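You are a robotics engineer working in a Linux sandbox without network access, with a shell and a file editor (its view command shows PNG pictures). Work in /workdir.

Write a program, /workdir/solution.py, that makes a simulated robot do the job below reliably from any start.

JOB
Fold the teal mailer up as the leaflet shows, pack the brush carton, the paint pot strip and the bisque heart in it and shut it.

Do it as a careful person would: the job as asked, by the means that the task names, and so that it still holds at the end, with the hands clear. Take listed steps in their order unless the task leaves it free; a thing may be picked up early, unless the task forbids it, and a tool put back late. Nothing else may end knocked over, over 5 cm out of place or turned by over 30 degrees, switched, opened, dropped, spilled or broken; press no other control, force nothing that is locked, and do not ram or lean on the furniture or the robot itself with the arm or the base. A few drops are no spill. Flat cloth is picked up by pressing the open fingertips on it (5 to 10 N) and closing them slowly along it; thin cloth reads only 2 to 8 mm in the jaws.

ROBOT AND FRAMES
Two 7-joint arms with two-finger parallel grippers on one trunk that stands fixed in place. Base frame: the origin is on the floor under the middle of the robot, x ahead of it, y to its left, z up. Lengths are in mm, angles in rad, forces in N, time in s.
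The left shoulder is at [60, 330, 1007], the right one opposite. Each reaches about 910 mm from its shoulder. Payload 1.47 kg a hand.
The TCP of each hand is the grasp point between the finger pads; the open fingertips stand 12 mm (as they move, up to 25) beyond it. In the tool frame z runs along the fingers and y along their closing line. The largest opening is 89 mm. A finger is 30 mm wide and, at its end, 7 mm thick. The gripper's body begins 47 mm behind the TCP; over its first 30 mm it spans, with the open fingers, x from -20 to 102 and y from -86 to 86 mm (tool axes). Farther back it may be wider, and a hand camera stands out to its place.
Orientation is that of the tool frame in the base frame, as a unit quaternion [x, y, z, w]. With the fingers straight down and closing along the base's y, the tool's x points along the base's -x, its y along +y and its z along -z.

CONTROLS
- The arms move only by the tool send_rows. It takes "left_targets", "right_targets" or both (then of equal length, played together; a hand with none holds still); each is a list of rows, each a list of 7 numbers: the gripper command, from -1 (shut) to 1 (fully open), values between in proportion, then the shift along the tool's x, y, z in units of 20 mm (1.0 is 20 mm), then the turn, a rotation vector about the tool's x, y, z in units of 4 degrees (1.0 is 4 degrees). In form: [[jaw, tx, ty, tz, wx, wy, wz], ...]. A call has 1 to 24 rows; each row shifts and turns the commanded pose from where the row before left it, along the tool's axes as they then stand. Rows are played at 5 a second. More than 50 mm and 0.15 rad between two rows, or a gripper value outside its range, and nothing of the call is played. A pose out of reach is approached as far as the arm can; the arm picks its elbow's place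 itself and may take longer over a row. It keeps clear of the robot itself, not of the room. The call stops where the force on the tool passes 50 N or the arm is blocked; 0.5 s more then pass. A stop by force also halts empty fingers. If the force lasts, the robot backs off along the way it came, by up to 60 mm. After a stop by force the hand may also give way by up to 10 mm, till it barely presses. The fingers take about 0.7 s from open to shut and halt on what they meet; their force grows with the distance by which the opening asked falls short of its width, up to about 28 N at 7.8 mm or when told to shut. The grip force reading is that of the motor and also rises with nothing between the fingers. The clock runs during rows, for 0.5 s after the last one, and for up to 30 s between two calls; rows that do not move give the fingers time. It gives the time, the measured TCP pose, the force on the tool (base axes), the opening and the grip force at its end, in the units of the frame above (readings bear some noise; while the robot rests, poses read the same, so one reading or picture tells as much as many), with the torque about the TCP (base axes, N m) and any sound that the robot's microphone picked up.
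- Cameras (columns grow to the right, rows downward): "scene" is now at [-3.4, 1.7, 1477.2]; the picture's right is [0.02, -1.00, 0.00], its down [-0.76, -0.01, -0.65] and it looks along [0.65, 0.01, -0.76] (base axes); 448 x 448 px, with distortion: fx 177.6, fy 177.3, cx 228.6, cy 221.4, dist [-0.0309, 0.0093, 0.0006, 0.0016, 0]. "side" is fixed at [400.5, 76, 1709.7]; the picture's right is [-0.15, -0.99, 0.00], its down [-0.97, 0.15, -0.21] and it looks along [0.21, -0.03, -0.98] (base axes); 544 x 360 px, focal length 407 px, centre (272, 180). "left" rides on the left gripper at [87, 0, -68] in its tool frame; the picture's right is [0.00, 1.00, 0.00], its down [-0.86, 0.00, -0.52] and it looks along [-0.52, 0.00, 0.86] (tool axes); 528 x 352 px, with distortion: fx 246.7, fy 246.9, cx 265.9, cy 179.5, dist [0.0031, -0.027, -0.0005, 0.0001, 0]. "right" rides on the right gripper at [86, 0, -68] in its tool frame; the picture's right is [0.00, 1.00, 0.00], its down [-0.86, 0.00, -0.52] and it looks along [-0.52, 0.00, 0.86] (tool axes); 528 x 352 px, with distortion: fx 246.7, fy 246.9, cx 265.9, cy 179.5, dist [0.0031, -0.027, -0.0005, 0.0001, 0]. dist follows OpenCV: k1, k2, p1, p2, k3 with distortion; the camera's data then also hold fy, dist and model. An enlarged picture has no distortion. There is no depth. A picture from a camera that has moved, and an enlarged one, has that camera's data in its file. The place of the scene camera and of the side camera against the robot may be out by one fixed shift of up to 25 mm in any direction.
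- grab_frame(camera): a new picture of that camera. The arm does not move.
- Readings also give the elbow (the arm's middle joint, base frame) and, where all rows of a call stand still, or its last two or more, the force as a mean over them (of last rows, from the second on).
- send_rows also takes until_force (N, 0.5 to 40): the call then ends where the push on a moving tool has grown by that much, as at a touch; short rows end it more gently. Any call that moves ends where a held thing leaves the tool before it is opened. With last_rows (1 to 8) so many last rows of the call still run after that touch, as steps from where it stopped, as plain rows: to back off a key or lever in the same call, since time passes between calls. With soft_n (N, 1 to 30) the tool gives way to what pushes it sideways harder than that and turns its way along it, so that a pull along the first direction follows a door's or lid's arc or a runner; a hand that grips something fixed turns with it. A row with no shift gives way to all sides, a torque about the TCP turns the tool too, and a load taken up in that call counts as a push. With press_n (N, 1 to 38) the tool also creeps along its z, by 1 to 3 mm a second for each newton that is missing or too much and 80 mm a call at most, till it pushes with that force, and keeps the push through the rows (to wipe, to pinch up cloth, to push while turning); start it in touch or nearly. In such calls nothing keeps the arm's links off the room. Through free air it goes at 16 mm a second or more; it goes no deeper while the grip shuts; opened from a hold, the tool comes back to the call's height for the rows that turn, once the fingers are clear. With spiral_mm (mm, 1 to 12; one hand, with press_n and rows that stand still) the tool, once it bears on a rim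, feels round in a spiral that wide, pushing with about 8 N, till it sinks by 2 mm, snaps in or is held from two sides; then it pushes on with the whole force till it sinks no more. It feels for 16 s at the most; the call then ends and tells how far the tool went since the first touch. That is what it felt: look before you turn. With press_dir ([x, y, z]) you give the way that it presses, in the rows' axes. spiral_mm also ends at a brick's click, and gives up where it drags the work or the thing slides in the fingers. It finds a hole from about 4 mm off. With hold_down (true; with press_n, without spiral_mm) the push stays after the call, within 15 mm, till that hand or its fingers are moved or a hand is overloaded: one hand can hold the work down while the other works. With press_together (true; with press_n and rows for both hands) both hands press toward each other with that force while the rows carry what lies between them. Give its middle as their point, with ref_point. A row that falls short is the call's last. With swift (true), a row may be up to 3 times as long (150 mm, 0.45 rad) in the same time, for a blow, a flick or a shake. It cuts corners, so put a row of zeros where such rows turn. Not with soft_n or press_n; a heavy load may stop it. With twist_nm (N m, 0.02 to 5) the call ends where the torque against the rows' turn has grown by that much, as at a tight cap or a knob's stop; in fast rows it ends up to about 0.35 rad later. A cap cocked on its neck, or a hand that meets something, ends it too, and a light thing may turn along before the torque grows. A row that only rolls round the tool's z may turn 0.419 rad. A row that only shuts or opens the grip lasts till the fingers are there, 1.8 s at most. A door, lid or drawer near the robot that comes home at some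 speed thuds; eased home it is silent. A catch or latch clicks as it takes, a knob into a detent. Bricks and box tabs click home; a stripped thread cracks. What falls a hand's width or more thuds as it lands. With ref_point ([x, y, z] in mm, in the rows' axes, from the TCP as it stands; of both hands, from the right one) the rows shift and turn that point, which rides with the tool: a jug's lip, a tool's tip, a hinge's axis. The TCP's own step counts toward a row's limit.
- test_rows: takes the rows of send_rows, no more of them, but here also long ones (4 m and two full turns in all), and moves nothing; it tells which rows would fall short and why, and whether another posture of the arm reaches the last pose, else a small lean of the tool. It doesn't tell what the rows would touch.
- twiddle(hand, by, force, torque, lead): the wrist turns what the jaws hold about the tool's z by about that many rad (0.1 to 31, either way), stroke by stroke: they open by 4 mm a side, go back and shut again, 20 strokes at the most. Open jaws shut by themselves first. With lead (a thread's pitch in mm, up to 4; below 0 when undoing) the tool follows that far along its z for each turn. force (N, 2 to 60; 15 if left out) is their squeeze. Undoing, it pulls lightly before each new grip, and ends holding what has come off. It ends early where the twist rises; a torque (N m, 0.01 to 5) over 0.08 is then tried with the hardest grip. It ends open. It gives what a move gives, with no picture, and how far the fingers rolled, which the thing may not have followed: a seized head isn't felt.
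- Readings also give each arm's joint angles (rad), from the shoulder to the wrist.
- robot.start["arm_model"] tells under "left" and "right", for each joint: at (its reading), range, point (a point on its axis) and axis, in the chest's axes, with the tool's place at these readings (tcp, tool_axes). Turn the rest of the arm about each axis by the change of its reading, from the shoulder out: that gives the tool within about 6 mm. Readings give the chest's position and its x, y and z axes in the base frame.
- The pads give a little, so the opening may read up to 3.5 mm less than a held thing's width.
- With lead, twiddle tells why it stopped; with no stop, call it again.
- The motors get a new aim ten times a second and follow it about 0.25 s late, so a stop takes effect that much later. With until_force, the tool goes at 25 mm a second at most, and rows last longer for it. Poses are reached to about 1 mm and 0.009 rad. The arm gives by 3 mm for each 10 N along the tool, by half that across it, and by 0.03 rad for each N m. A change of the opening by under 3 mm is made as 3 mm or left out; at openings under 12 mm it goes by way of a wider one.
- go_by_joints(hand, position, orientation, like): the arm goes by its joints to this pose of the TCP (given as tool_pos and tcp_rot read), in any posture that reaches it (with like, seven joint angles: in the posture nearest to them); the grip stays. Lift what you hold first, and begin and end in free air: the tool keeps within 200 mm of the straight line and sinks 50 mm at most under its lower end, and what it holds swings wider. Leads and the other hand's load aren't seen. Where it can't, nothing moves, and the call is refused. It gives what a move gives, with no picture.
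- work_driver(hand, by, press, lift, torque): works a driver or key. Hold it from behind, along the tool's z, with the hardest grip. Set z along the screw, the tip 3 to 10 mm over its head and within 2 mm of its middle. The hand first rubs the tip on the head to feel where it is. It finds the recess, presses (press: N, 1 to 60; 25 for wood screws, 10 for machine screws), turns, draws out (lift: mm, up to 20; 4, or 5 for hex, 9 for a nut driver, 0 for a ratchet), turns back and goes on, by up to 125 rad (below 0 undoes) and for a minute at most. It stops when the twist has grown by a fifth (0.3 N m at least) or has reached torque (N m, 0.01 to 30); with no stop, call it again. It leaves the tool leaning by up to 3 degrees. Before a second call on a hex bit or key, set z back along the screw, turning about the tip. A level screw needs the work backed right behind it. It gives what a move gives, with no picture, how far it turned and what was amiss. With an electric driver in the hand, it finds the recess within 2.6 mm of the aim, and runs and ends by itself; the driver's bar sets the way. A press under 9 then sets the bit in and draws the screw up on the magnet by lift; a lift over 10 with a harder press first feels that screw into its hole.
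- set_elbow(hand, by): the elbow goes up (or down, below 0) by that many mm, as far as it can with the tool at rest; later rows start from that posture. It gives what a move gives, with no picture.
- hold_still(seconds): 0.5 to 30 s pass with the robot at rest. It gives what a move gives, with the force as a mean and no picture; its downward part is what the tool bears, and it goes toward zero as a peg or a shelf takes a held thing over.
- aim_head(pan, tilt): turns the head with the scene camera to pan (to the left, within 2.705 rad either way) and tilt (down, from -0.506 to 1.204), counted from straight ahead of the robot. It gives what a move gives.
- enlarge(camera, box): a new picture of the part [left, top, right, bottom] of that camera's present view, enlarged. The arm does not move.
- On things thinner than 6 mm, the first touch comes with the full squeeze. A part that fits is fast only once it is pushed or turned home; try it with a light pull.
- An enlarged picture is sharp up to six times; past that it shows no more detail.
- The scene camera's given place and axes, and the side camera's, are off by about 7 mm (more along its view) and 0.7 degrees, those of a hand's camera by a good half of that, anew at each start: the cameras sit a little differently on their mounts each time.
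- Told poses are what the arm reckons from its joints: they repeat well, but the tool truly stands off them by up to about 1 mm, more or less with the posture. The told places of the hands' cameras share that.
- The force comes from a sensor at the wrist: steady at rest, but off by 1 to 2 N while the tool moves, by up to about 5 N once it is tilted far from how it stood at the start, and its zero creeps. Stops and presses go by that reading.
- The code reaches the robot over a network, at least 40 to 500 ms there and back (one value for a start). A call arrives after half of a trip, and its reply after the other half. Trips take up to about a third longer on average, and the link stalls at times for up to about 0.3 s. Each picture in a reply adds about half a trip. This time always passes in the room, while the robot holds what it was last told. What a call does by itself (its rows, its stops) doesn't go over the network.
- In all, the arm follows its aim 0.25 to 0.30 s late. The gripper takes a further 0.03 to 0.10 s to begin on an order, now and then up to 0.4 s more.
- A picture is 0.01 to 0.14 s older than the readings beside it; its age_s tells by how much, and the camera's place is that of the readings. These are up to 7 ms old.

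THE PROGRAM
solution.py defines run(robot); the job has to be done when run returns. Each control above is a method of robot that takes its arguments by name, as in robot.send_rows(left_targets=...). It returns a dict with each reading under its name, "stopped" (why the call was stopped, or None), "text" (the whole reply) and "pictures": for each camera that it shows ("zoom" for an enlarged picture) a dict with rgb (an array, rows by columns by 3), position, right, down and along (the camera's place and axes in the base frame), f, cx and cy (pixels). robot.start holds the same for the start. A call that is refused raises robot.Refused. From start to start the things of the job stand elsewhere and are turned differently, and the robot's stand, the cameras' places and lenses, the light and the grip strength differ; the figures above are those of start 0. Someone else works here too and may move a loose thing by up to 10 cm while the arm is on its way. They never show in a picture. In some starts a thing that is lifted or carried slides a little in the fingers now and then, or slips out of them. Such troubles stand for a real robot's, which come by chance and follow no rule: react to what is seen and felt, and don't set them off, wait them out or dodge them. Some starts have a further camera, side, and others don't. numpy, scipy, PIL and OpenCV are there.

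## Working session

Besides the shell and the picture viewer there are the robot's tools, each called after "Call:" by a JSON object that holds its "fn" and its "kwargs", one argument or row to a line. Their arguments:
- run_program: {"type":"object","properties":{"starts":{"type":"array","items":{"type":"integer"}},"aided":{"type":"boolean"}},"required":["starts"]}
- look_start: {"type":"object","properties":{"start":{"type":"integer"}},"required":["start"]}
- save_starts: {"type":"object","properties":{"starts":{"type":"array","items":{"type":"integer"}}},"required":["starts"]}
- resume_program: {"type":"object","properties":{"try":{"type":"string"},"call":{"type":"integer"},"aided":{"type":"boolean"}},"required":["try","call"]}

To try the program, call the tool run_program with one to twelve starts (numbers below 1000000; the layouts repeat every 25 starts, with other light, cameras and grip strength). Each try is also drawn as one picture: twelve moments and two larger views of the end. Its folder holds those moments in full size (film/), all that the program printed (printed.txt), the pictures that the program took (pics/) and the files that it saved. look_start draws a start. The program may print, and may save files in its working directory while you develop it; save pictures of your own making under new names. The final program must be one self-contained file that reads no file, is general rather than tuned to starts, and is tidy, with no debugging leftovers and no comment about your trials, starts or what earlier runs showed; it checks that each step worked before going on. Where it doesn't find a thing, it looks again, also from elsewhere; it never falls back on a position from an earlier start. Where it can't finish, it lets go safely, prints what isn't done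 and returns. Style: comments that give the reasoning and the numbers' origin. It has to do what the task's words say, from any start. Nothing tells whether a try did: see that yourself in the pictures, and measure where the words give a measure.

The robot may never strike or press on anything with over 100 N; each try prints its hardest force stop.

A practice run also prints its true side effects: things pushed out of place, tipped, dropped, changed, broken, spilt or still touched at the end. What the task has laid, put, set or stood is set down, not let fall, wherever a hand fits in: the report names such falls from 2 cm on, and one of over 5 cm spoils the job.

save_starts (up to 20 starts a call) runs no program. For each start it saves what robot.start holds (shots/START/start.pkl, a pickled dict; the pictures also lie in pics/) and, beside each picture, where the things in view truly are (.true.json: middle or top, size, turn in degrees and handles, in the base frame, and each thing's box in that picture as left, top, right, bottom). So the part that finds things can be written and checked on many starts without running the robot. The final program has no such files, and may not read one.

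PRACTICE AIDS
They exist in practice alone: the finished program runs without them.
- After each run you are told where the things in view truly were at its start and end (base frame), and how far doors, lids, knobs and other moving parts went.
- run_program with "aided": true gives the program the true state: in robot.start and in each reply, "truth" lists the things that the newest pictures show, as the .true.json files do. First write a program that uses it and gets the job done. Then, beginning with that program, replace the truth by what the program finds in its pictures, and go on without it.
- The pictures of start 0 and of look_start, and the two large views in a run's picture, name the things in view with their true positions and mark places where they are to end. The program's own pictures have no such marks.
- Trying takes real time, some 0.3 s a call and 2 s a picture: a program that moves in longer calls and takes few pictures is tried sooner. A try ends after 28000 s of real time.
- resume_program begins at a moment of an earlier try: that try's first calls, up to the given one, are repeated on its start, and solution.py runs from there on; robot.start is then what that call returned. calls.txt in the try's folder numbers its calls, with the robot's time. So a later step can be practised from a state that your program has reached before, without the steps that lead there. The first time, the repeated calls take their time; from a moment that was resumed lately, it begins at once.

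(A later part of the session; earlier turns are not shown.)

```bash
cd /workdir; cat src/p7.py; cat dev/fake.py dev/t_fake.py dev/rec.py dev/ed.py build.sh
```

```text
# ---------------------------------------------------------------------- the lid

WALL_HEIGHT, LID_LENGTH = LID_X - WALL_X, FLAP_X - LID_X
WING_Z = 37  # from the lid's crease; a wing is long here, and a hand that lies flat clears the side wall


def lid_crease(box):
    c, s = cos_sin(box["back"])
    return np.array([WALL_X + WALL_HEIGHT * c, 0, CARD / 2 + WALL_HEIGHT * s])


def on_lid(box, *pose):
    """A pose that is given from the crease of an upright lid, for the lid as it stands."""
    pose = swung(Pose(*pose), 0 * X, Y, 90 - box["back"] - box["lid"])
    return Pose(*(pose[:3] + lid_crease(box)), *pose[3:])


def clamp_lid(box, hand):
    """Grip the lid from the side, through the flat wing."""
    hand.go(on_lid(box, -5, 175, WING_Z + 90, 270, 0, 50, 60), on_lid(box, -5, 140, WING_Z + 25, *FLAT, 60))
    hand.go(on_lid(box, -2, 50, WING_Z, *FLAT, 60))
    hand.go(on_lid(box, 0, 50, WING_Z, *FLAT, 0), step=12)
    if not 1 < hand.width < 8:
        raise Failed(f"the lid is not in the jaws; they read {hand.width:.1f} mm")


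def unclamp_lid(box, hand, w):
    hand.go(Pose(w=w))
    hand.go(on_lid(box, 0, 140, WING_Z + 25, *FLAT, w), step=20)


def pinch_wing(box, hand):
    """One finger takes the wing round; the other goes behind the lid, and they pinch the two together."""
    def outside(angle, radius):
        return on_lid(box, *pushing(np.array([0, WING_Y, WING_Z]), Y, -X, angle, radius, *FLAT))

    def jaws(inner, outer, y):
        return on_lid(box, (inner + outer) / 2, y, WING_Z, *FLAT, outer - inner)

    hand.go(on_lid(box, 30, 145, WING_Z + 12, *FLAT, 0), on_lid(box, 30, 101, WING_Z + 8, *FLAT, 0))
    hand.go(on_lid(box, 0, 101, WING_Z + 8, *FLAT, 0), outside(45, 24), step=8)
    hand.go(outside(70, 25), outside(88, 26), step=8)
    hand.go(jaws(-26, 8, 80), step=8)
    hand.go(jaws(-23, 6, 64), step=6)
    hand.go(jaws(-14, 5, 52), step=6)
    hand.go(jaws(-1.5, -1.5, 50), step=20)
    hand.bot.wait(0.5)


def crease_flap(box, hand):
    """The tuck flap is only folded to 110: it should still spring against the front wall, to hold the lid."""
    tilt = box["back"] + box["lid"] - 90
    attitude = (450, tilt - 5, 15)
    way = [on_lid(box, *pushing(np.array([0, 10, LID_LENGTH]), Z, -X, angle, radius, *attitude))
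           for angle, radius in ((45, 26), (70, 30), (90, 32), (110, 32))]
    hand.go(on_lid(box, 0, 170, LID_LENGTH + 70, 330, tilt, 30, 0), on_lid(box, 42, 10, LID_LENGTH + 90, *attitude, 0),
            on_lid(box, 42, 10, LID_LENGTH + 30, *attitude, 0))
    hand.go(on_lid(box, 5, 10, LID_LENGTH + 30, *attitude, 0), way[0], step=8)
    hand.go(*way[1:], step=8)
    hand.bot.wait(0.5)
    hand.go(*way[-2::-1], step=15)
    hand.go(on_lid(box, -10, 10, LID_LENGTH + 80, *attitude, 0))
    hand.go(on_lid(box, -40, 170, LID_LENGTH + 90, 450, tilt, 20, 0))


def fold_lid_flaps(job):
    """Wings and tuck flap. One hand always holds the lid, so that its own crease stays straight."""
    left, right = job.hands
    job.look()
    box = job.box
    clamp_lid(box, left)
    right.go(on_lid(box, 10, 190, WING_Z + 80, 270, 0, 50, 0))
    right.steer(35)
    pinch_wing(box, right)
    unclamp_lid(box, left, 50)
    pinch_wing(box, left)
    unclamp_lid(box, left, 60)
    crease_flap(box, left)
    # Only the finger on the wing moves at first; the other would drag the box.
    right.go(on_lid(box, -27, 50, WING_Z, *FLAT, 58), step=20)
    right.go(on_lid(box, -24, 135, WING_Z + 30, *FLAT, 58), step=20)
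    right.go(Pose(-10, 200, 170, w=0))
    job.look({"left wing": 92, "right wing": 100, "flap": 52})


def shut_lid(job):
    """The right hand holds the box down by a side wall. The left one pushes the lid over with its
    outer finger, while its inner finger curls the tuck flap in behind the front wall."""
    left, right = job.hands
    left.steer(35)
    job.bot.move({left: [Pose(-60, 150, 200, 450, 0, 10, 0), Pose(-80, 25, 120, 450, -5, 5)],
                  right: [Pose(0, 150, 130, 450, 0, 20, 0), Pose(0, 105, 100, 450, 0, 13)]})
    right.press_on(Pose(0, 93.5, 66), 25)
    # The flap needs the box's place to 2 mm along X, and the press may have shifted it: feel the front wall.
    left.go(Pose(-76, 25, 48), Pose(-70, 25, 35, 450, -8, 0))
    if not left.go(Pose(x=-52), step=1.5, until_force=2):
        raise Failed("the front wall is not where it was seen")
    shift = left.true_pose.x + 13.5 + WALL_X + CARD / 2  # the finger's back is 13.5 from the fingertips' middle
    job.bot.frame = Frame(*job.bot.frame.to_base(shift * X), job.bot.frame.yaw)
    crease = lid_crease(job.box)[::2]  # from here on points are (X, Z)

    def along(slope):
        c, s = cos_sin(slope)
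        return np.array([-c, s])

    def on_top(slope, radius):
        return crease + radius * along(slope) + CARD / 2 * along(slope + 90)

    def on_flap(slope, angle, radius):
        return crease + LID_LENGTH * along(slope) + radius * along(slope - angle) + CARD / 2 * along(slope - angle + 90)

    def jaws(outer, inner):
        (x, z), (dx, dz) = (outer + inner) / 2, outer - inner
        return Pose(x, 0, z, 450, np.degrees(np.arctan2(-dz, dx)), 0, np.hypot(dx, dz))

    def outer_only(outer, lean, w):
        return jaws(outer, outer + w * along(lean))

    slowly = dict(step=5, turn=4)
    left.go(Pose(x=-75), Pose(-60, 5, 225), Pose(crease[0] - 30, 0, 220, 450, 0, 0, 85))
    left.go(outer_only(on_top(95, 70) + (9, 0), 0, 85))
    left.go(*(outer_only(on_top(slope, 70), lean, 85) for slope, lean in ((90, 2), (72, 14), (55, 27))), **slowly)
    # The flap's tip has to pass the front wall's top on its inside, so it is curled to 120 meanwhile.
    for slope, angle, on_flap_at, on_lid_at in ((55, 45, 35, 70), (55, 70, 35, 70), (53, 92, 35, 68), (49, 110, 35, 64),
                                                (43, 121, 35, 60), (32, 123, 34, 52), (23, 114, 23, 46)):
        left.go(jaws(on_top(slope, on_lid_at), on_flap(slope, angle, on_flap_at)), **slowly)
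    left.go(outer_only(on_top(22, 46), 0, 62), **slowly)
    left.go(outer_only(on_top(14, 56), 10, 62), outer_only(on_top(5, 70), 14, 62), **slowly)
    left.go(outer_only(on_top(-3, 70), 14, 62), **slowly)
    job.bot.wait(DWELL)
    left.go(Pose(z=120), step=8)
    right.lift_off()
    job.bot.both(Pose(0, 170, 140, 450, 0, 10, 0))
    for hand in job.hands:
        job.rest(hand)
    job.bot.wait(DWELL)  # a lid that doesn't hold has crept up by then
    job.look({"lid": 90, "flap": 88})


# ---------------------------------------------------------------- the whole job

def steps(job):
    """(what is to be done, the action, whether it is done, how many attempts it gets)"""
    def at_least(**angles):
        return lambda: all(job.box[name.replace("_", " ")] >= angle for name, angle in angles.items())

    yield "find the mailer and the things", job.survey, lambda: job.table is not None, 2
    yield "make room for the work", partial(clear_the_way, job), lambda: not in_the_way(job), 6
    yield "lift the back wall", partial(lift_back_wall, job), at_least(back=45), 3
    yield "fold the back wall up", partial(set_back_wall, job), at_least(back=78), 3
    yield "lift the front wall", partial(lift_front_wall, job), at_least(front=35), 3
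    yield "fold the front wall up", partial(set_front_wall, job), at_least(front=72), 3
    for hand in job.hands:
        for end, action in (("front", fold_front_ear), ("back", fold_back_ear)):
            ear = f"{hand.name} {end} ear"
            yield f"fold the {ear} in", partial(action, job, hand), at_least(**{ear: 80}), 3
    for hand in job.hands[::-1]:
        yield (f"roll the {hand.name} wall over", partial(fold_side_wall, job, hand),
               partial(job.latched.get, hand.name), 3)
    for thing in THINGS:
        yield f"pack the {thing.name}", partial(pack, job, thing), partial(job.packed.__contains__, thing), 7
    yield "fold the lid's flaps", partial(fold_lid_flaps, job), at_least(left_wing=80, right_wing=80, flap=35), 3
    yield "shut the lid", partial(shut_lid, job), at_least(lid=84), 4


def achieve(job, action, done, attempts):
    """Repeat an action till its result is seen. Before each new attempt the hands get clear, and look."""
    for number in range(attempts):
        try:
            if number:
                job.retreat()
                if job.table:
                    job.look()
            if not done():
                action()
            if done():
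                return True
        except Failed as failure:
            print(f"  starting over, as {failure}")
    return False


def run(robot):
    job = Job(robot)
    to_do = list(steps(job))
    while to_do:
        print(to_do[0][0])
        if not achieve(job, *to_do[0][1:]):
            with suppress(Failed):
                job.retreat()
            print("Not done:", "; ".join(what for what, *_ in to_do))
            return
        del to_do[0]
    print("The mailer is folded, packed and shut.")
"""dev: kinematic stand-in for the robot. exec after the program's source."""
import pickle,sys,inspect
sys.path.insert(0,'/workdir')
import chk
from vis import things as true_things, table as true_table
def lsq_track(arm,j,p,R):
    for _ in range(8):
        t,Q,pts,ax=arm.forward(j); e=np.r_[(p-t)/1000,Rotation.from_matrix(R@Q.T).as_rotvec()]; J=np.vstack([np.cross(ax,t-pts).T/1000,ax.T])
        if np.abs(e).max()<1e-4: break
        d=J.T@np.linalg.solve(J@J.T+1e-5*np.eye(6),e); j=np.clip(j+d*min(1,0.3/np.abs(d).max()),arm.low+0.02,arm.high-0.02); j[3]=max(j[3],0.5)
    return j
import os; TRACE=os.environ.get('TRACE','')
FLATP=grid(Frame(0,0,1.5,0),(-104,240),(-204,204),5).reshape(-1,3); PAN=MAILER.label_at(FLATP); FLATP=FLATP[PAN>=0]; PAN=PAN[PAN>=0]
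class Fake:
    thing=None
    class Refused(Exception): pass
    def __init__(s,n):
        s.start=pickle.load(open(f'/workdir/shots/{n}/start.pkl','rb')); s.T=true_things(n); s.start['truth']=list(s.T.values()); s.edge,s.yc=true_table(n)
        H=('left','right'); s.arm={h:Arm(s.start,h) for h in H}
        s.p={h:np.array(s.start[h+'_tool_pos'],float) for h in H}; s.R={h:Rotation.from_quat(s.start[h+'_tcp_rot']).as_matrix() for h in H}
        s.w={h:88.8 for h in H}; s.j={h:np.array(s.start[h+'_joint angles']) for h in H}; s.t=0; s.n=0; s.notes={}; s.grip=None; s.watch=None
    def rep(s,stop=None):
        s.n+=1; r={'stopped':stop,'text':'heard: click','pictures':{},'time':s.t}
        for h in s.p:
            w=s.grip(h,s.w[h]) if s.grip else s.w[h]
            r.update({h+'_tool_pos':s.p[h].tolist(),h+'_tcp_rot':Rotation.from_matrix(s.R[h]).as_quat().tolist(),h+'_force':[0,0,0],h+'_grip_width':w,h+'_joint angles':list(s.j[h]),h+'_gripper_force':0})
        return r
    def where(s):
        f=sys._getframe(); skip={'rest','where','note','step','send_rows','go_by_joints','call','play','move','go','both','jump','steer','press_on','lift_off','sweep','fly','touch_down','g','<genexpr>','<lambda>','watch'}
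        while f.f_code.co_name in skip: f=f.f_back
        return f'{f.f_code.co_name}:{f.f_lineno}'
    def note(s,h,what,v):
        k=(s.where(),h[0],what); s.notes[k]=min(s.notes.get(k,1e9),v)
    def pts(s,h): return np.vstack(list(chk.hand(s.w[h]).values()))@s.R[h].T+s.p[h]
    def step(s,h):
        a=s.arm[h]; j=s.j[h]; t,_,P,_=a.forward(j); e=np.linalg.norm(t-s.p[h])
        if e>8: s.note(h,'UNREACH',-e)
        m=np.minimum(j-a.low,a.high-j)
        for i in range(7):
            if m[i]<0.2: s.note(h,f'J{i+1}',m[i])
        if j[3]<0.65: s.note(h,'J4straight',j[3])
        if np.linalg.norm(P[5]-P[0])<270: s.note(h,'NEAR',np.linalg.norm(P[5]-P[0]))
        Q=s.pts(h); lo=np.array([s.edge+33,s.yc-470,750]); hi=np.array([s.edge+137,s.yc-400,922])
        d=np.linalg.norm(np.maximum(np.maximum(lo-Q,Q-hi),0),axis=1).min()
        if d<25: s.note(h,'POST',d)
        A=np.linspace(P[3],P[5],12); d=np.linalg.norm(np.maximum(np.maximum(lo-A,A-hi),0),axis=1).min()-50
        if d<25: s.note(h,'ARMPOST',d)
        on=(Q[:,0]>s.edge)&(Q[:,1]<s.yc+320)
        if on.any() and Q[on,2].min()<749: s.note(h,'TABLE',Q[on,2].min()-750) if Q[on,2].min()<747 else None
        o='left' if h=='right' else 'right'
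        if np.linalg.norm(s.p[h]-s.p[o])<330:
            d=chk.cKDTree(s.pts(o)[::5]).query(Q[::5])[0].min()
            if d<20: s.note(h,'HANDS',d)
        job=getattr(s,'job',None)
        if job:
            fn=s.where().split(':')[0]; Qs=Q[::3]
            if any(f.function in('jump','fetch','withdraw','put_in_box','look_in_box','rest') for f in inspect.stack(0)):
                turns,shifts=panel_places(job.box); card=(turns[PAN]@FLATP[...,None])[...,0]+shifts[PAN]
                d=cKDTree(card).query(Qs)[0].min()
                if d<12 and fn not in('put_in_box','put_down','set_down') or d<4: s.note(h,'BOX',d)
            for th,pl in job.places.items():
                if fn in('fetch','withdraw') and th is s.thing: continue
                low=Qs[Qs[:,2]<790]
                if len(low):
                    d=cKDTree(np.vstack([footprint(th,pl)+z*Z for z in(2,9,16)])).query(low)[0].min()
                    if d<12: s.note(h,'ITEM'+th.name[0:2],d)
            d=(s.edge+400-Q[:,0])[(Q[:,1]>s.yc-240)&(Q[:,1]<s.yc+120)&(Q[:,2]<1000)]
            if len(d) and d.min()<15: s.note(h,'LEAF',d.min())
    def send_rows(s,**k):
        rows={h:k[h+'_targets'] for h in s.p if h+'_targets' in k}; N=len(next(iter(rows.values()))); assert 0<N<=24; s.t+=0.7
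        for i in range(N):
            for h in rows:
                r=np.array(rows[h][i]); a=np.radians(np.linalg.norm(r[4:])*4); roll=np.linalg.norm(r[1:6])<1e-3
                assert np.linalg.norm(r[1:4])*20<=50 and a<=(0.419 if roll else 0.15) and abs(r[0])<=1,(r,s.where())
                s.p[h]=s.p[h]+s.R[h]@r[1:4]*20; s.R[h]=s.R[h]@rotation(r[4:],4); s.w[h]=(r[0]+1)*44.4
                s.j[h]=lsq_track(s.arm[h],s.j[h],s.p[h],s.R[h])
            s.t+=0.2
            low=min(s.pts(h)[:,2].min() for h in rows); fn=s.where().split(':')[0]
            if 'until_force' in k and fn not in('fetch','put_down') and (low<750.5 or (i>=0.7*N-1 and fn[:4]!='drag' and fn!='set_down') or (fn=='set_down' and i>=2)): return s.rep(f'stopped in row {i+1}: touch, as was asked')
            for h in rows: s.step(h)
        if TRACE:
            for h in rows:
                if h[0] in TRACE: __builtins__.print(f'{s.where():22s}',h[0],np.round(s.j[h],2),'sw %.0f'%s.arm[h].swivel(s.arm[h].forward(s.j[h])[2])[0],np.round(s.p[h]))
        return s.rep()
    def go_by_joints(s,hand,position,orientation,like):
        h=hand; j0=s.j[h]; sw=any(f.function=='steer' for f in inspect.stack(0)); p0=s.p[h]
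        if sw and j0[1]<0.03: s.note(h,'J2sw',j0[1])
        for j in np.linspace(j0,like,7)[1:]:
            s.j[h]=j; s.p[h],s.R[h]=s.arm[h].forward(j)[:2]; s.step(h)
            d=np.linalg.norm(np.linspace(p0,position,20)-s.p[h],axis=1).min()
            if sw and d>30: s.note(h,'SWING',-d)
        s.p[h]=np.array(position); s.R[h]=Rotation.from_quat(orientation).as_matrix(); s.t+=1.5; return s.rep()
    def hold_still(s,seconds): s.t+=seconds; return s.rep()
    def aim_head(s,pan,tilt): return s.rep()
    def grab_frame(s,camera): return {'stopped':None,'text':'','pictures':{camera:s.start['pictures'][camera]}}
    def enlarge(s,camera,box): return {'stopped':None,'text':'','pictures':{'zoom':s.start['pictures'][camera]}}
    def report(s):
        by={}
        for (w,h,what),v in s.notes.items(): by.setdefault(w,[]).append(f'{h}:{what}={v:.2f}' if what[0]=='J' else f'{h}:{what}={v:.0f}')
        return ' | '.join(w+' '+' '.join(v) for w,v in by.items())
"""dev: whole program on the kinematic stand-in, with perfect perception"""
import sys,time,traceback
for p in '1234567': exec(compile(open(f'/workdir/src/p{p}.py').read(),f'p{p}','exec'))
exec(open('/workdir/dev/fake.py').read())
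def fake_table(F,box):
    t=Table.__new__(Table); t.z=750; t.frame=Frame(0,0,750,0); t.points=grid(t.frame,t.X_RANGE,t.Y_RANGE,t.CELL); xs,ys=t.points[:,0,0],t.points[0,:,1]
    t.front,t.left,t.right=F.edge,F.yc+320,F.yc-374; e,yc=F.edge,F.yc
    t.taken=t.hull([np.array([(e+5,yc-374),(e+150,yc-374),(e+170,yc-600),(e+5,yc-600)]),np.array([(e+405,yc-250),(e+405,yc+130),(1000,yc+150),(1000,yc-270)])])
    t.free=(xs[:,None]>t.front+4)&(ys<t.left-4)&~t.taken
    o=t.points[t.taken&t.grown(~t.taken,4)]; t.obstacles=np.vstack([o+z*Z for z in range(0,201,20)]); return t
def play(n):
    F=Fake(n); log=[]; G=globals(); st={'w':None}
    def survey(job):
        m=F.T['teal mailer']; job.box=flat_blank(Frame(*m['centre'][:2],750,wrap(m['yaw']+90))); job.table=fake_table(F,job.box); F.job=job
        job.places={th:Frame(*F.T[th.name]['centre'][:2],750,F.T[th.name]['yaw']) for th in THINGS if th.name in F.T}
        job.bot.frame=Frame(*frame_of(job.box).to_base([60,0,0]),0)
        for sp in (450,):
            for h in job.hands: h.fly(Pose(-60,190,LOOK_HEIGHT,sp,0,0,OPEN))
    def look(job,expected=()): job.box.update(expected); job.bot.frame=frame_of(job.box)
    Job.survey=survey; Job.look=look; Eyes.grab=lambda s,c:None
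    def ft(thing,views,middle,radius): return st['at']
    G['find_thing']=ft
    def carry2(job,thing,plan,orig=G.setdefault('carry0',fetch)):
        F.thing=thing; st['goal']=plan.goal; st['w']=span(thing,plan.grip); st['h']=plan.hand.name; st['at']=job.places[thing]
        log.append(f"{thing.name.split()[-1]}:{plan.hand.name[0]}{plan.grip.turn}/{plan.grip.lean}"+('>box' if sys._getframe(1).f_code.co_name=='put_in_box' else f'>({plan.goal.x-F.edge:.0f},{plan.goal.y-F.yc:.0f})'))
        return orig(job,thing,plan)
    def put2(hand,thing,place,grip,orig=G.setdefault('put0',put_down)):
        orig(hand,thing,place,grip); st['w']=None; st['at']=place
    G['fetch']=carry2; G['put_down']=put2
    F.grip=lambda h,w: max(w,st['w']) if st['w'] and h==st['h'] else max(w,3)
    G['print']=lambda *a:(log.append(' '.join(map(str,a))) if a[0][0] in ' N' else None)
    t=time.time()
    try: run(F)
    except Exception: traceback.print_exc()
    del G['print']; print(n,f'E{F.edge} yc{F.yc} t={F.t:.0f} cpu={time.time()-t:.0f}',*log,'\n     ',F.report(),flush=True)
for n in map(int,sys.argv[1:]): play(n)

import pickle as _pk, time as _tm
class Rec:
    """dev: records every reply that holds a picture"""
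    def __init__(s,r): s.r=r; s.start=r.start; s.Refused=r.Refused; s.log=[('start',{},r.start)]; s.n=0
    def __getattr__(s,k):
        f=getattr(s.r,k)
        def g(**a):
            r=f(**a); s.n+=1; s.log.append((k,a if k!='send_rows' else {},r)); return r
        return g
    def save(s): _pk.dump(s.log,open('rec.pkl','wb'))
def edit(f,*pairs):
    f='/workdir/'+(f'src/{f}.py' if len(f)==2 else f); s=open(f).read()
    for a,b in pairs:
        assert s.count(a)==1,(a,s.count(a)); s=s.replace(a,b)
    open(f,'w').write(s)
#!/bin/bash
# build.sh [dev file]: final program, or with a dev hook appended
cd /workdir; cat src/p[1-7].py > solution.py
if [ -n "$1" ]; then cat dev/rec.py dev/$1.py >> solution.py; fi
python3 -m py_compile solution.py && wc -l solution.py
```

```bash
cd /workdir; cat src/p2.py src/p3.py
```

```text
# ------------------------------------------------------------ the mailer's model

# The blank as it lies flat, in the box frame; sizes measured on close-up pictures of it.
# A crease's angle is 0 when flat and 90 when folded as the leaflet shows.
CARD = 3.0  # thickness; the creases lie half way through it
WALL_X, EAR_Y, SIDE_Y, WING_Y = 45.5, 80.0, 83.2, 72.0  # creases of front/back wall, ears, side walls, wings
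LID_X, FLAP_X = 102.9, 190.3  # creases of the lid and its tuck flap

Panel = namedtuple("Panel", "parent hinge axis outline")


def blank_panels():
    def whole(half):
        return np.array(half + [(x, -y) for x, y in half[::-1]])

    ear = np.array([(48.5, EAR_Y), (48.5, 116), (50, 119), (53, 120), (83.5, 120), (98.4, 95), (99, EAR_Y)])
    wing = np.array([(104.8, WING_Y), (105.5, 77.5), (108, 85), (113, 94), (121.5, 103.5), (131, 112),
                     (141.8, 119), (165.5, 119), (182, WING_Y)])
    panels = {
        "floor": Panel(None, 0 * X, Z, whole([(-WALL_X, SIDE_Y), (WALL_X, SIDE_Y)])),
        "front": Panel("floor", -WALL_X * X, Y,
                       whole([(-90.7, 0.1), (-94, 7.8), (-101.7, 11), (-101.7, EAR_Y), (-WALL_X, EAR_Y)])),
        "back": Panel("floor", WALL_X * X, -Y, whole([(WALL_X, EAR_Y), (LID_X, EAR_Y)])),
        "lid": Panel("back", LID_X * X, -Y, whole([(LID_X, WING_Y), (FLAP_X, WING_Y)])),
        "flap": Panel("lid", FLAP_X * X, -Y, whole([(FLAP_X, 66.5), (220, 66.5), (229, 64), (236, 57.5), (239, 48)])),
    }
    for side, s in (("left", 1), ("right", -1)):
        for name, parent, y, outline in (
                ("front ear", "front", EAR_Y, ear * (-1, 1)),
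                ("back ear", "back", EAR_Y, ear),
                ("wall", "floor", SIDE_Y, [(-46.5, SIDE_Y), (46.5, SIDE_Y), (46.5, 140.3), (-46.5, 140.3)]),
                ("top", f"{side} wall", 140.3, [(-42.3, 140.3), (42.3, 140.3), (42, 147.1), (-42, 147.1)]),
                ("inner", f"{side} top", 147.1, [(-42, 147.1), (42, 147.1), (39.2, 200.7), (-39.2, 200.7)]),
                ("wing", "lid", WING_Y, wing)):
            panels[f"{side} {name}"] = Panel(parent, s * y * Y, s * X, np.array(outline) * (1, s))
    return panels


PANELS = blank_panels()


def flat_blank(frame):
    """A mailer's state: its frame's four numbers and the angle of each panel's crease."""
    return {**frame._asdict(), **dict.fromkeys(PANELS, 0.0)}


def frame_of(box):
    return Frame(*(box[key] for key in Frame._fields))


def at_height(points, z):
    points = np.asarray(points, float)
    return np.concatenate([points, np.full(points.shape[:-1] + (1,), z)], -1)


def panel_places(box):
    """For each panel, the turn and shift that take it from the flat blank to the base frame."""
    places = {None: (rotation(Z, box["yaw"]), np.array(frame_of(box)[:3]))}
    for name, panel in PANELS.items():
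        turn, shift = places[panel.parent]
        fold, hinge = rotation(panel.axis, box[name]), panel.hinge + CARD / 2 * Z
        places[name] = turn @ fold, turn @ (hinge - fold @ hinge) + shift
    return [np.array(part) for part in zip(*list(places.values())[1:])]


class Card:
    """The mailer's surfaces: teal faces and brown cut edges."""

    def __init__(self):
        self.corners = [at_height(panel.outline, z) for panel in PANELS.values() for z in (0, CARD)]
        self.labels = np.full((512, 512), -1, np.int32)  # which panel lies at (X + 256, Y + 256)
        for number, panel in enumerate(PANELS.values()):
            cv2.fillPoly(self.labels, [np.int32(panel.outline[:, ::-1].round() + 256)], number)
        cuts = [(number, *cut) for number, name in enumerate(PANELS) for cut in self.cuts_of(name)]
        self.cut_panel, self.cut_quad, self.cut_normal = map(np.array, zip(*cuts))

    def label_at(self, points):
        cells = np.clip(np.nan_to_num(points[..., :2]).round() + 256, 0, 511).astype(int)
        return self.labels[cells[..., 0], cells[..., 1]]

    def cuts_of(self, name):
        """Short pieces of a panel's outline that aren't creases, with their outward normals."""
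        outline, names = PANELS[name].outline, list(PANELS)
        joined = [i for i, other in enumerate(names) if other == PANELS[name].parent or PANELS[other].parent == name]
        sense = np.sign(cv2.contourArea(np.float32(outline), oriented=True))
        for a, b in zip(outline, np.roll(outline, -1, 0)):
            normal = np.cross(unit([*(b - a), 0]), Z) * sense
            ends = np.linspace(a, b, int(np.linalg.norm(b - a) / 10) + 2)
            for p, q in zip(ends, ends[1:]):
                if self.label_at((p + q) / 2 + 2 * normal[:2]) not in joined:
                    yield [(*p, 0), (*q, 0), (*q, CARD), (*p, CARD)], normal

    def surfaces(self, box):
        """The faces and the cut edges as polygons in the base frame."""
        turns, shifts = panel_places(box)
        faces = [corners @ turns[i // 2].T + shifts[i // 2] for i, corners in enumerate(self.corners)]
        return faces, self.cut_quad @ turns[self.cut_panel].swapaxes(1, 2) + shifts[self.cut_panel, None]

    def cuts_seen(self, box, eye):
        """Which cut edges face the eye and aren't behind a panel."""
        turns, shifts = panel_places(box)
        normals = (turns[self.cut_panel] @ self.cut_normal[..., None])[..., 0]
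        middles = self.surfaces(box)[1].mean(1) + normals
        seen = ((eye - middles) * normals).sum(1) > 0
        for number, (turn, shift) in enumerate(zip(turns, shifts)):
            start, end = (middles - shift) @ turn - CARD / 2 * Z, (eye - shift) @ turn - CARD / 2 * Z
            share = start[:, 2] / (start[:, 2] - end[2] + 1e-9)  # where the ray meets the panel's plane
            hit = self.label_at(start + share[:, None] * (end - start)) == number
            seen &= ~(hit & (share > 0) & (share < 1) & (self.cut_panel != number))
        return seen


MAILER = Card()


# --------------------------------------------------------------------- pictures

def balanced(rgb):
    """Colours as shares of the picture's white, which is taken from its bright, dull parts."""
    rgb = rgb.astype(np.float32)
    sample = rgb[::4, ::4].reshape(-1, 3)
    dull = sample[np.ptp(sample, axis=1) <= 0.3 * sample.max(1)]
    if len(dull) < 50:
        return rgb / 200
    return rgb / np.maximum(np.median(dull[dull.sum(1) >= np.percentile(dull.sum(1), 70)], axis=0), 1)


def teal_share(rgb):
    """How much of each pixel is teal. The excess of green over red mixes linearly across an
    outline, so it is set against its peak nearby; teal in deep shade is told by its ratio."""
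    red, green, blue = cv2.split(cv2.GaussianBlur(rgb, (0, 0), 0.6))
    excess = green - red - np.abs(blue - green)
    ratio = excess / (green + 0.04)
    near = np.ones((7, 7), np.uint8)
    share = excess / np.maximum(cv2.dilate(excess, near), 0.02) * (cv2.dilate(ratio, near) > 0.3)
    return np.clip(np.maximum(2 * share - 0.5, 5 * ratio - 1.75), 0, 1)


class View:
    """One picture, freed of distortion and colour cast, with the robot's own arms masked.
    `mount` is its camera's error: a shift and a turn in the camera's axes."""

    def __init__(self, picture, mount, balls):
        self.mount = mount
        self.given = np.array(picture["position"]), np.column_stack([picture[k] for k in ("right", "down", "along")])
        self.focal = np.array([picture["f"], picture.get("fy", picture["f"])])
        self.centre = np.array([picture["cx"], picture["cy"]]) - 0.5  # OpenCV counts from the first pixel's middle
        rgb = np.asarray(picture["rgb"])
        self.size = np.array(rgb.shape[1::-1])
        inside = np.ones(rgb.shape[:2], np.float32)
        if picture.get("dist") is not None:
            lens = np.array([[self.focal[0], 0, self.centre[0]], [0, self.focal[1], self.centre[1]], [0, 0, 1]])
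            rgb, inside = (cv2.undistort(image, lens, np.array(picture["dist"], float)) for image in (rgb, inside))
        self.rgb = balanced(rgb)
        self.teal = teal_share(self.rgb)
        self.clear = np.float32(inside > 0.99)
        offsets = balls[:, :3] - self.eye
        tangents = (offsets ** 2).sum(1) - balls[:, 3] ** 2
        outside = tangents > 0  # a hand's camera sits inside its own ball
        self.hide((self.rays() @ offsets[outside].T > np.sqrt(tangents[outside])).any(-1))

    @property
    def eye(self):
        return self.given[0] + self.given[1] @ self.mount[:3]

    @property
    def axes(self):
        return self.given[1] @ rotation(self.mount[3:])

    def rays(self):
        """The directions of every fourth pixel."""
        columns, rows = np.meshgrid(*(np.arange(1.5, n, 4) for n in self.size))
        rays = at_height((np.stack([columns, rows], -1) - self.centre) / self.focal, 1) @ self.axes.T
        return rays / np.linalg.norm(rays, axis=-1, keepdims=True)

    def hide(self, rays):
        self.clear *= cv2.resize(np.float32(rays), tuple(self.size)) < 0.2

    def project(self, points):
        local = (points - self.eye) @ self.axes
        return self.centre + self.focal * local[..., :2] / np.maximum(local[..., 2:], 5)

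    def sample(self, image, points):
        """The image's values at base-frame points (rows, columns, 3), and where they are seen."""
        pixels = np.float32(np.clip(self.project(points), -10, 1e4))
        values, seen = (cv2.remap(source, pixels, None, cv2.INTER_LINEAR) for source in (image, self.clear))
        return values, (seen > 0.99) & ((points - self.eye) @ self.axes[:, 2] > 5)


class Sheet:
    """A view at a chosen grain (mm a pixel), against which the model is drawn and compared."""

    def __init__(self, view, box, grain):
        self.view = view
        self.distance = np.linalg.norm(view.eye - frame_of(box)[:3])
        self.size = tuple(np.int32(view.size * min(1, self.distance / view.focal[0] / grain)))
        self.teal, clear = (cv2.resize(image, self.size, interpolation=cv2.INTER_AREA)
                            for image in (view.teal, view.clear))
        self.clear = np.float32(clear > 0.99)
        self.cuts = MAILER.cuts_seen(box, view.eye)

    def draw(self, box):
        """The teal that the model would show; drawn three times as fine for smooth outlines."""
        faces, quads = MAILER.surfaces(box)
        scale = 3 * np.array(self.size) / self.view.size
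        pixels = self.view.project(np.vstack(faces + [quads[self.cuts].reshape(-1, 3)]))
        pixels = np.int32(np.clip((pixels + 0.5) * scale - 0.5, -1e4, 1e4) * 16)
        *faces, quads = np.split(pixels, np.cumsum([len(face) for face in faces]))
        canvas = np.zeros((3 * self.size[1], 3 * self.size[0]), np.uint8)
        for face in faces:
            cv2.fillPoly(canvas, [face], 255, shift=4)
        cv2.fillPoly(canvas, list(quads.reshape(-1, 4, 2)), 0, shift=4)
        return np.float32(cv2.resize(canvas, self.size, interpolation=cv2.INTER_AREA)) / 255

    def error(self, box):
        # The factor makes a whole outline count as a measurement good to about 0.2 pixels.
        return 0.3 * cv2.GaussianBlur((self.draw(box) - self.teal) * self.clear, (0, 0), 1.0).ravel()


def fit(box, views, spreads, mounts=(), grains=(8, 3, 1.2)):
    """Adjust the box's numbers named in `spreads`, and the camera mounts, till the model looks
    like the views (Gauss-Newton, coarse to fine). Each number is drawn towards its first value
    according to its spread, so that one which no view shows stays as it is.
    Gives the standard error of each of the box's numbers."""
    # (owner, key, spread, change that moves the picture by about a millimetre)
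    unknowns = [(box, key, spread, 0.4 if key == "yaw" else 1.0) for key, spread in spreads.items()]
    for mount, shift, turn in mounts:
        unknowns += [(mount, i, shift, 1.0) if i < 3 else (mount, i, turn, 0.12) for i in range(6)]
    first = np.array([owner[key] for owner, key, _, _ in unknowns])
    stiffness = np.array([spread ** -2.0 for _, _, spread, _ in unknowns])
    for grain in grains:
        for _ in range(15 if grain > 2 else 6):
            normal = np.diag(stiffness)
            pull = stiffness * (first - [owner[key] for owner, key, _, _ in unknowns])
            for sheet in (Sheet(view, box, grain) for view in views):
                slopes = {}
                for i, (owner, key, _, size) in enumerate(unknowns):
                    if owner is box or owner is sheet.view.mount:
                        value, change = owner[key], 0.6 * grain * size
                        owner[key] = value + change
                        ahead = sheet.error(box)
                        owner[key] = value - change
                        slopes[i] = (ahead - sheet.error(box)) / (2 * change)
                        owner[key] = value
                used, slope = list(slopes), np.array(list(slopes.values()))
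                normal[np.ix_(used, used)] += slope @ slope.T
                pull[used] -= slope @ sheet.error(box)
            step = np.linalg.solve(normal, pull)
            for (owner, key, _, _), change in zip(unknowns, step):
                owner[key] += change
            if all(abs(change) < 0.12 * grain * size for (*_, size), change in zip(unknowns, step)):
                break
    return dict(zip(spreads, np.sqrt(np.diag(np.linalg.inv(normal)))))


def scan(box, views, choices, grain):
    """Give the box the best of some sets of values; of equally good ones the first."""
    sheets = [Sheet(view, box, grain) for view in views]

    def cost(choice):
        trial = {**box, **choice}
        for sheet in sheets:
            sheet.cuts = MAILER.cuts_seen(trial, sheet.view.eye) if grain < 5 else sheet.cuts
        return sum((sheet.error(trial) ** 2).sum() for sheet in sheets)

    box.update(min(choices, key=cost))


def track(box, views, folded):
    """Follow the box in new views. The creases named in `folded` may stand at any angle,
    since a step may have failed; the others change little."""
    place = dict(x=15, y=15, yaw=8)
    fit(box, views, {**place, **dict.fromkeys(folded, 20)}, grains=(8, 3))
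    for name in folded:
        scan(box, views, [{name: angle} for angle in (box[name], *np.arange(0.0, 130, 6))], 2)
    creases = {name: 15 if name in folded else 5 for name in PANELS if name != "floor"}
    fit(box, views, {**place, **creases}, grains=(3, 1.2))


def relocate(box, views):
    """Find the box's place again within 12 cm and 30 degrees."""
    shifts = range(-120, 121, 20)
    scan(box, views, [dict(x=box["x"] + x, y=box["y"] + y, yaw=box["yaw"] + turn)
                      for x, y, turn in itertools.product(shifts, shifts, range(-30, 31, 15))], 10)


def misfit(box, views):
    """The mean gap between the model's outline and the teal near it in the views, in mm."""
    wrong = length = 0
    for sheet in (Sheet(view, box, 2) for view in views):
        drawn = sheet.draw(box)
        outline = cv2.morphologyEx(np.uint8(drawn > 0.5), cv2.MORPH_GRADIENT, np.ones((3, 3), np.uint8))
        near = cv2.dilate(outline, np.ones((13, 13), np.uint8)) * sheet.clear
        wrong += ((np.abs(drawn - sheet.teal) > 0.6) * near).sum()
        length += (outline * sheet.clear).sum() / 2
    return 2 * wrong / length if length > 50 else np.inf


def grid(frame, x_range, y_range, cell):
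    """Base-frame points on a grid in the frame's plane; rows run along its X, columns along its Y."""
    xs, ys = (np.arange(low, high + cell / 2, cell) for low, high in (x_range, y_range))
    return frame.to_base(at_height(np.stack(np.meshgrid(xs, ys, indexing="ij"), -1), 0))


def outline_of(box, frame, x_range, y_range, cell):
    """The box as seen from straight above, as a mask on grid(frame, ...)."""
    mask = np.zeros(grid(frame, x_range, y_range, cell).shape[:2], np.uint8)
    for face in MAILER.surfaces(box)[0]:
        cells = (frame.to_local(face)[:, :2] - (x_range[0], y_range[0])) / cell
        cv2.fillPoly(mask, [np.int32(cells[:, ::-1].round())], 1)
    return mask


def search_blank(views, z):
    """The flat blank's rough frame: its outline is slid and turned over a plan view of all that is teal."""
    points = grid(Frame(0, 0, z, 0), (250, 1000), (-600, 600), 6)
    votes = [(2 * teal - 1) * seen for teal, seen in (view.sample(view.teal, points) for view in views)]
    plan = np.float32(np.sum(votes, 0) / np.maximum(np.count_nonzero(votes, axis=0), 1))
    best = (-np.inf,)
    for yaw in range(-180, 180, 10):
        inside = outline_of(flat_blank(Frame(0, 0, 0, yaw)), Frame(0, 0, 0, 0), (-282, 282), (-282, 282), 6)
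        pattern = np.float32(2.0 * inside - cv2.dilate(inside, np.ones((9, 9), np.uint8)))  # with a rim that isn't teal
        score = cv2.filter2D(plan, -1, pattern / np.abs(pattern).sum(), borderType=cv2.BORDER_CONSTANT)
        best = max(best, (score.max(), *points.reshape(-1, 3)[score.argmax()], yaw))
    return Frame(*best[1:]) if best[0] > 0.45 else None


class Eyes:
    """The cameras, with what has been learnt of how each sits on its mount."""

    def __init__(self, bot):
        self.bot = bot
        self.mounts = {camera: np.zeros(6) for camera in ("scene", "left", "right")}
        self.overview = None  # the scene camera's whole picture, since the head last moved

    def view(self, camera, picture):
        return View(picture, self.mounts[camera], np.vstack([hand.balls() for hand in self.bot.hands]))

    def grab(self, camera):
        return self.view(camera, self.bot.call("grab_frame", camera=camera)["pictures"][camera])

    def aim_head(self, point):
        x, y, z = point - np.array(self.bot.robot.start["pictures"]["scene"]["position"])
        self.bot.call("aim_head", pan=float(np.arctan2(y, x)), tilt=float(np.arctan2(-z, np.hypot(x, y))))
        self.overview = self.grab("scene")

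    def zoom(self, point, radius):
        """The scene camera's enlarged picture of what lies within the radius of a point."""
        middle = self.overview.project(point)
        half = radius * self.overview.focal / ((point - self.overview.eye) @ self.overview.axes[:, 2])
        box = np.clip([middle - half, middle + half], 0, self.overview.size).ravel()
        return self.view("scene", self.bot.call("enlarge", camera="scene", box=box.astype(int).tolist())["pictures"]["zoom"])


# ------------------------------------------------------------------- the survey

USUAL_TABLE = 750  # only a first guess at the table's height; it is measured by touch
LOOK_HEIGHT = 275  # fingertips above the table; a hand camera then sees the whole blank
# Spreads of the camera mounts (mm, degrees), from the robot's description.
HAND_MOUNT, HEAD_MOUNT = (4, 0.4), (15, 0.7)


def locate_blank(bot, eyes, views):
    """The blank to within a centimetre: from the given views, else with the hands drawn aside."""
    for y in (0, 300, -300, None):
        frame = views and search_blank(views, USUAL_TABLE)
        if frame:
            box = flat_blank(frame)
            fit(box, views, dict(x=50, y=50, z=30, yaw=15), grains=(8, 3))
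            return box
        if y is None:
            raise Failed("the mailer is nowhere to be seen")
        bot.frame = Frame(0, 0, USUAL_TABLE, 0)
        for hand in bot.hands:
            hand.fly(Pose(450, 330, LOOK_HEIGHT + 50, 200, 0, 0, OPEN))
        eyes.aim_head(np.array([600, y, USUAL_TABLE]))
        views = [eyes.overview, eyes.grab("left"), eyes.grab("right")]


def calibrate(bot, eyes, box):
    """Learn each camera's mount from the blank, which is a flat target of known size. The wrists
    roll between pictures, so a mount's error shows as a shift that turns with the hand.
    Height can't be told from the mounts' errors that way, so it is felt.
    Gives the wide views, or None if the views don't agree because the blank was moved."""
    middle = frame_of(box).to_base([60, 0, 0])
    bot.frame = Frame(*middle, 0)
    eyes.aim_head(middle)
    wide = []
    for spin in (190, 270, 450):
        for hand in sorted(bot.hands, key=lambda hand: hand.pose.y):  # the one in the other's way first
            hand.fly(Pose(-60, 190, LOOK_HEIGHT, spin, 0, 0, OPEN))
        wide += [eyes.grab("left"), eyes.grab("right")]
    wide.append(eyes.zoom(middle, 430))
    close = [eyes.zoom(middle, 250)]

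    bot.frame = frame_of(box)._replace(yaw=0)
    hand = bot.left if box["y"] > 0 else bot.right
    hand.go(Pose(0, 30, 90, w=0), Pose(z=25))
    if not hand.go(Pose(z=-15), step=3, until_force=2):
        raise Failed("the table is not at the height at which it was seen")
    box["z"] += hand.true_pose.z - CARD
    hand.go(Pose(z=110))
    close.append(eyes.grab(hand.name))
    hand.go(Pose(-60, 190, LOOK_HEIGHT))
    mounts = [(mount, *(HEAD_MOUNT if camera == "scene" else HAND_MOUNT)) for camera, mount in eyes.mounts.items()]
    fit(box, wide[:-1] + close, dict(x=50, y=50, yaw=15), mounts)
    return wide if max(misfit(box, views) for views in (wide[:2], wide[2:], close[1:])) < 1.2 else None
```

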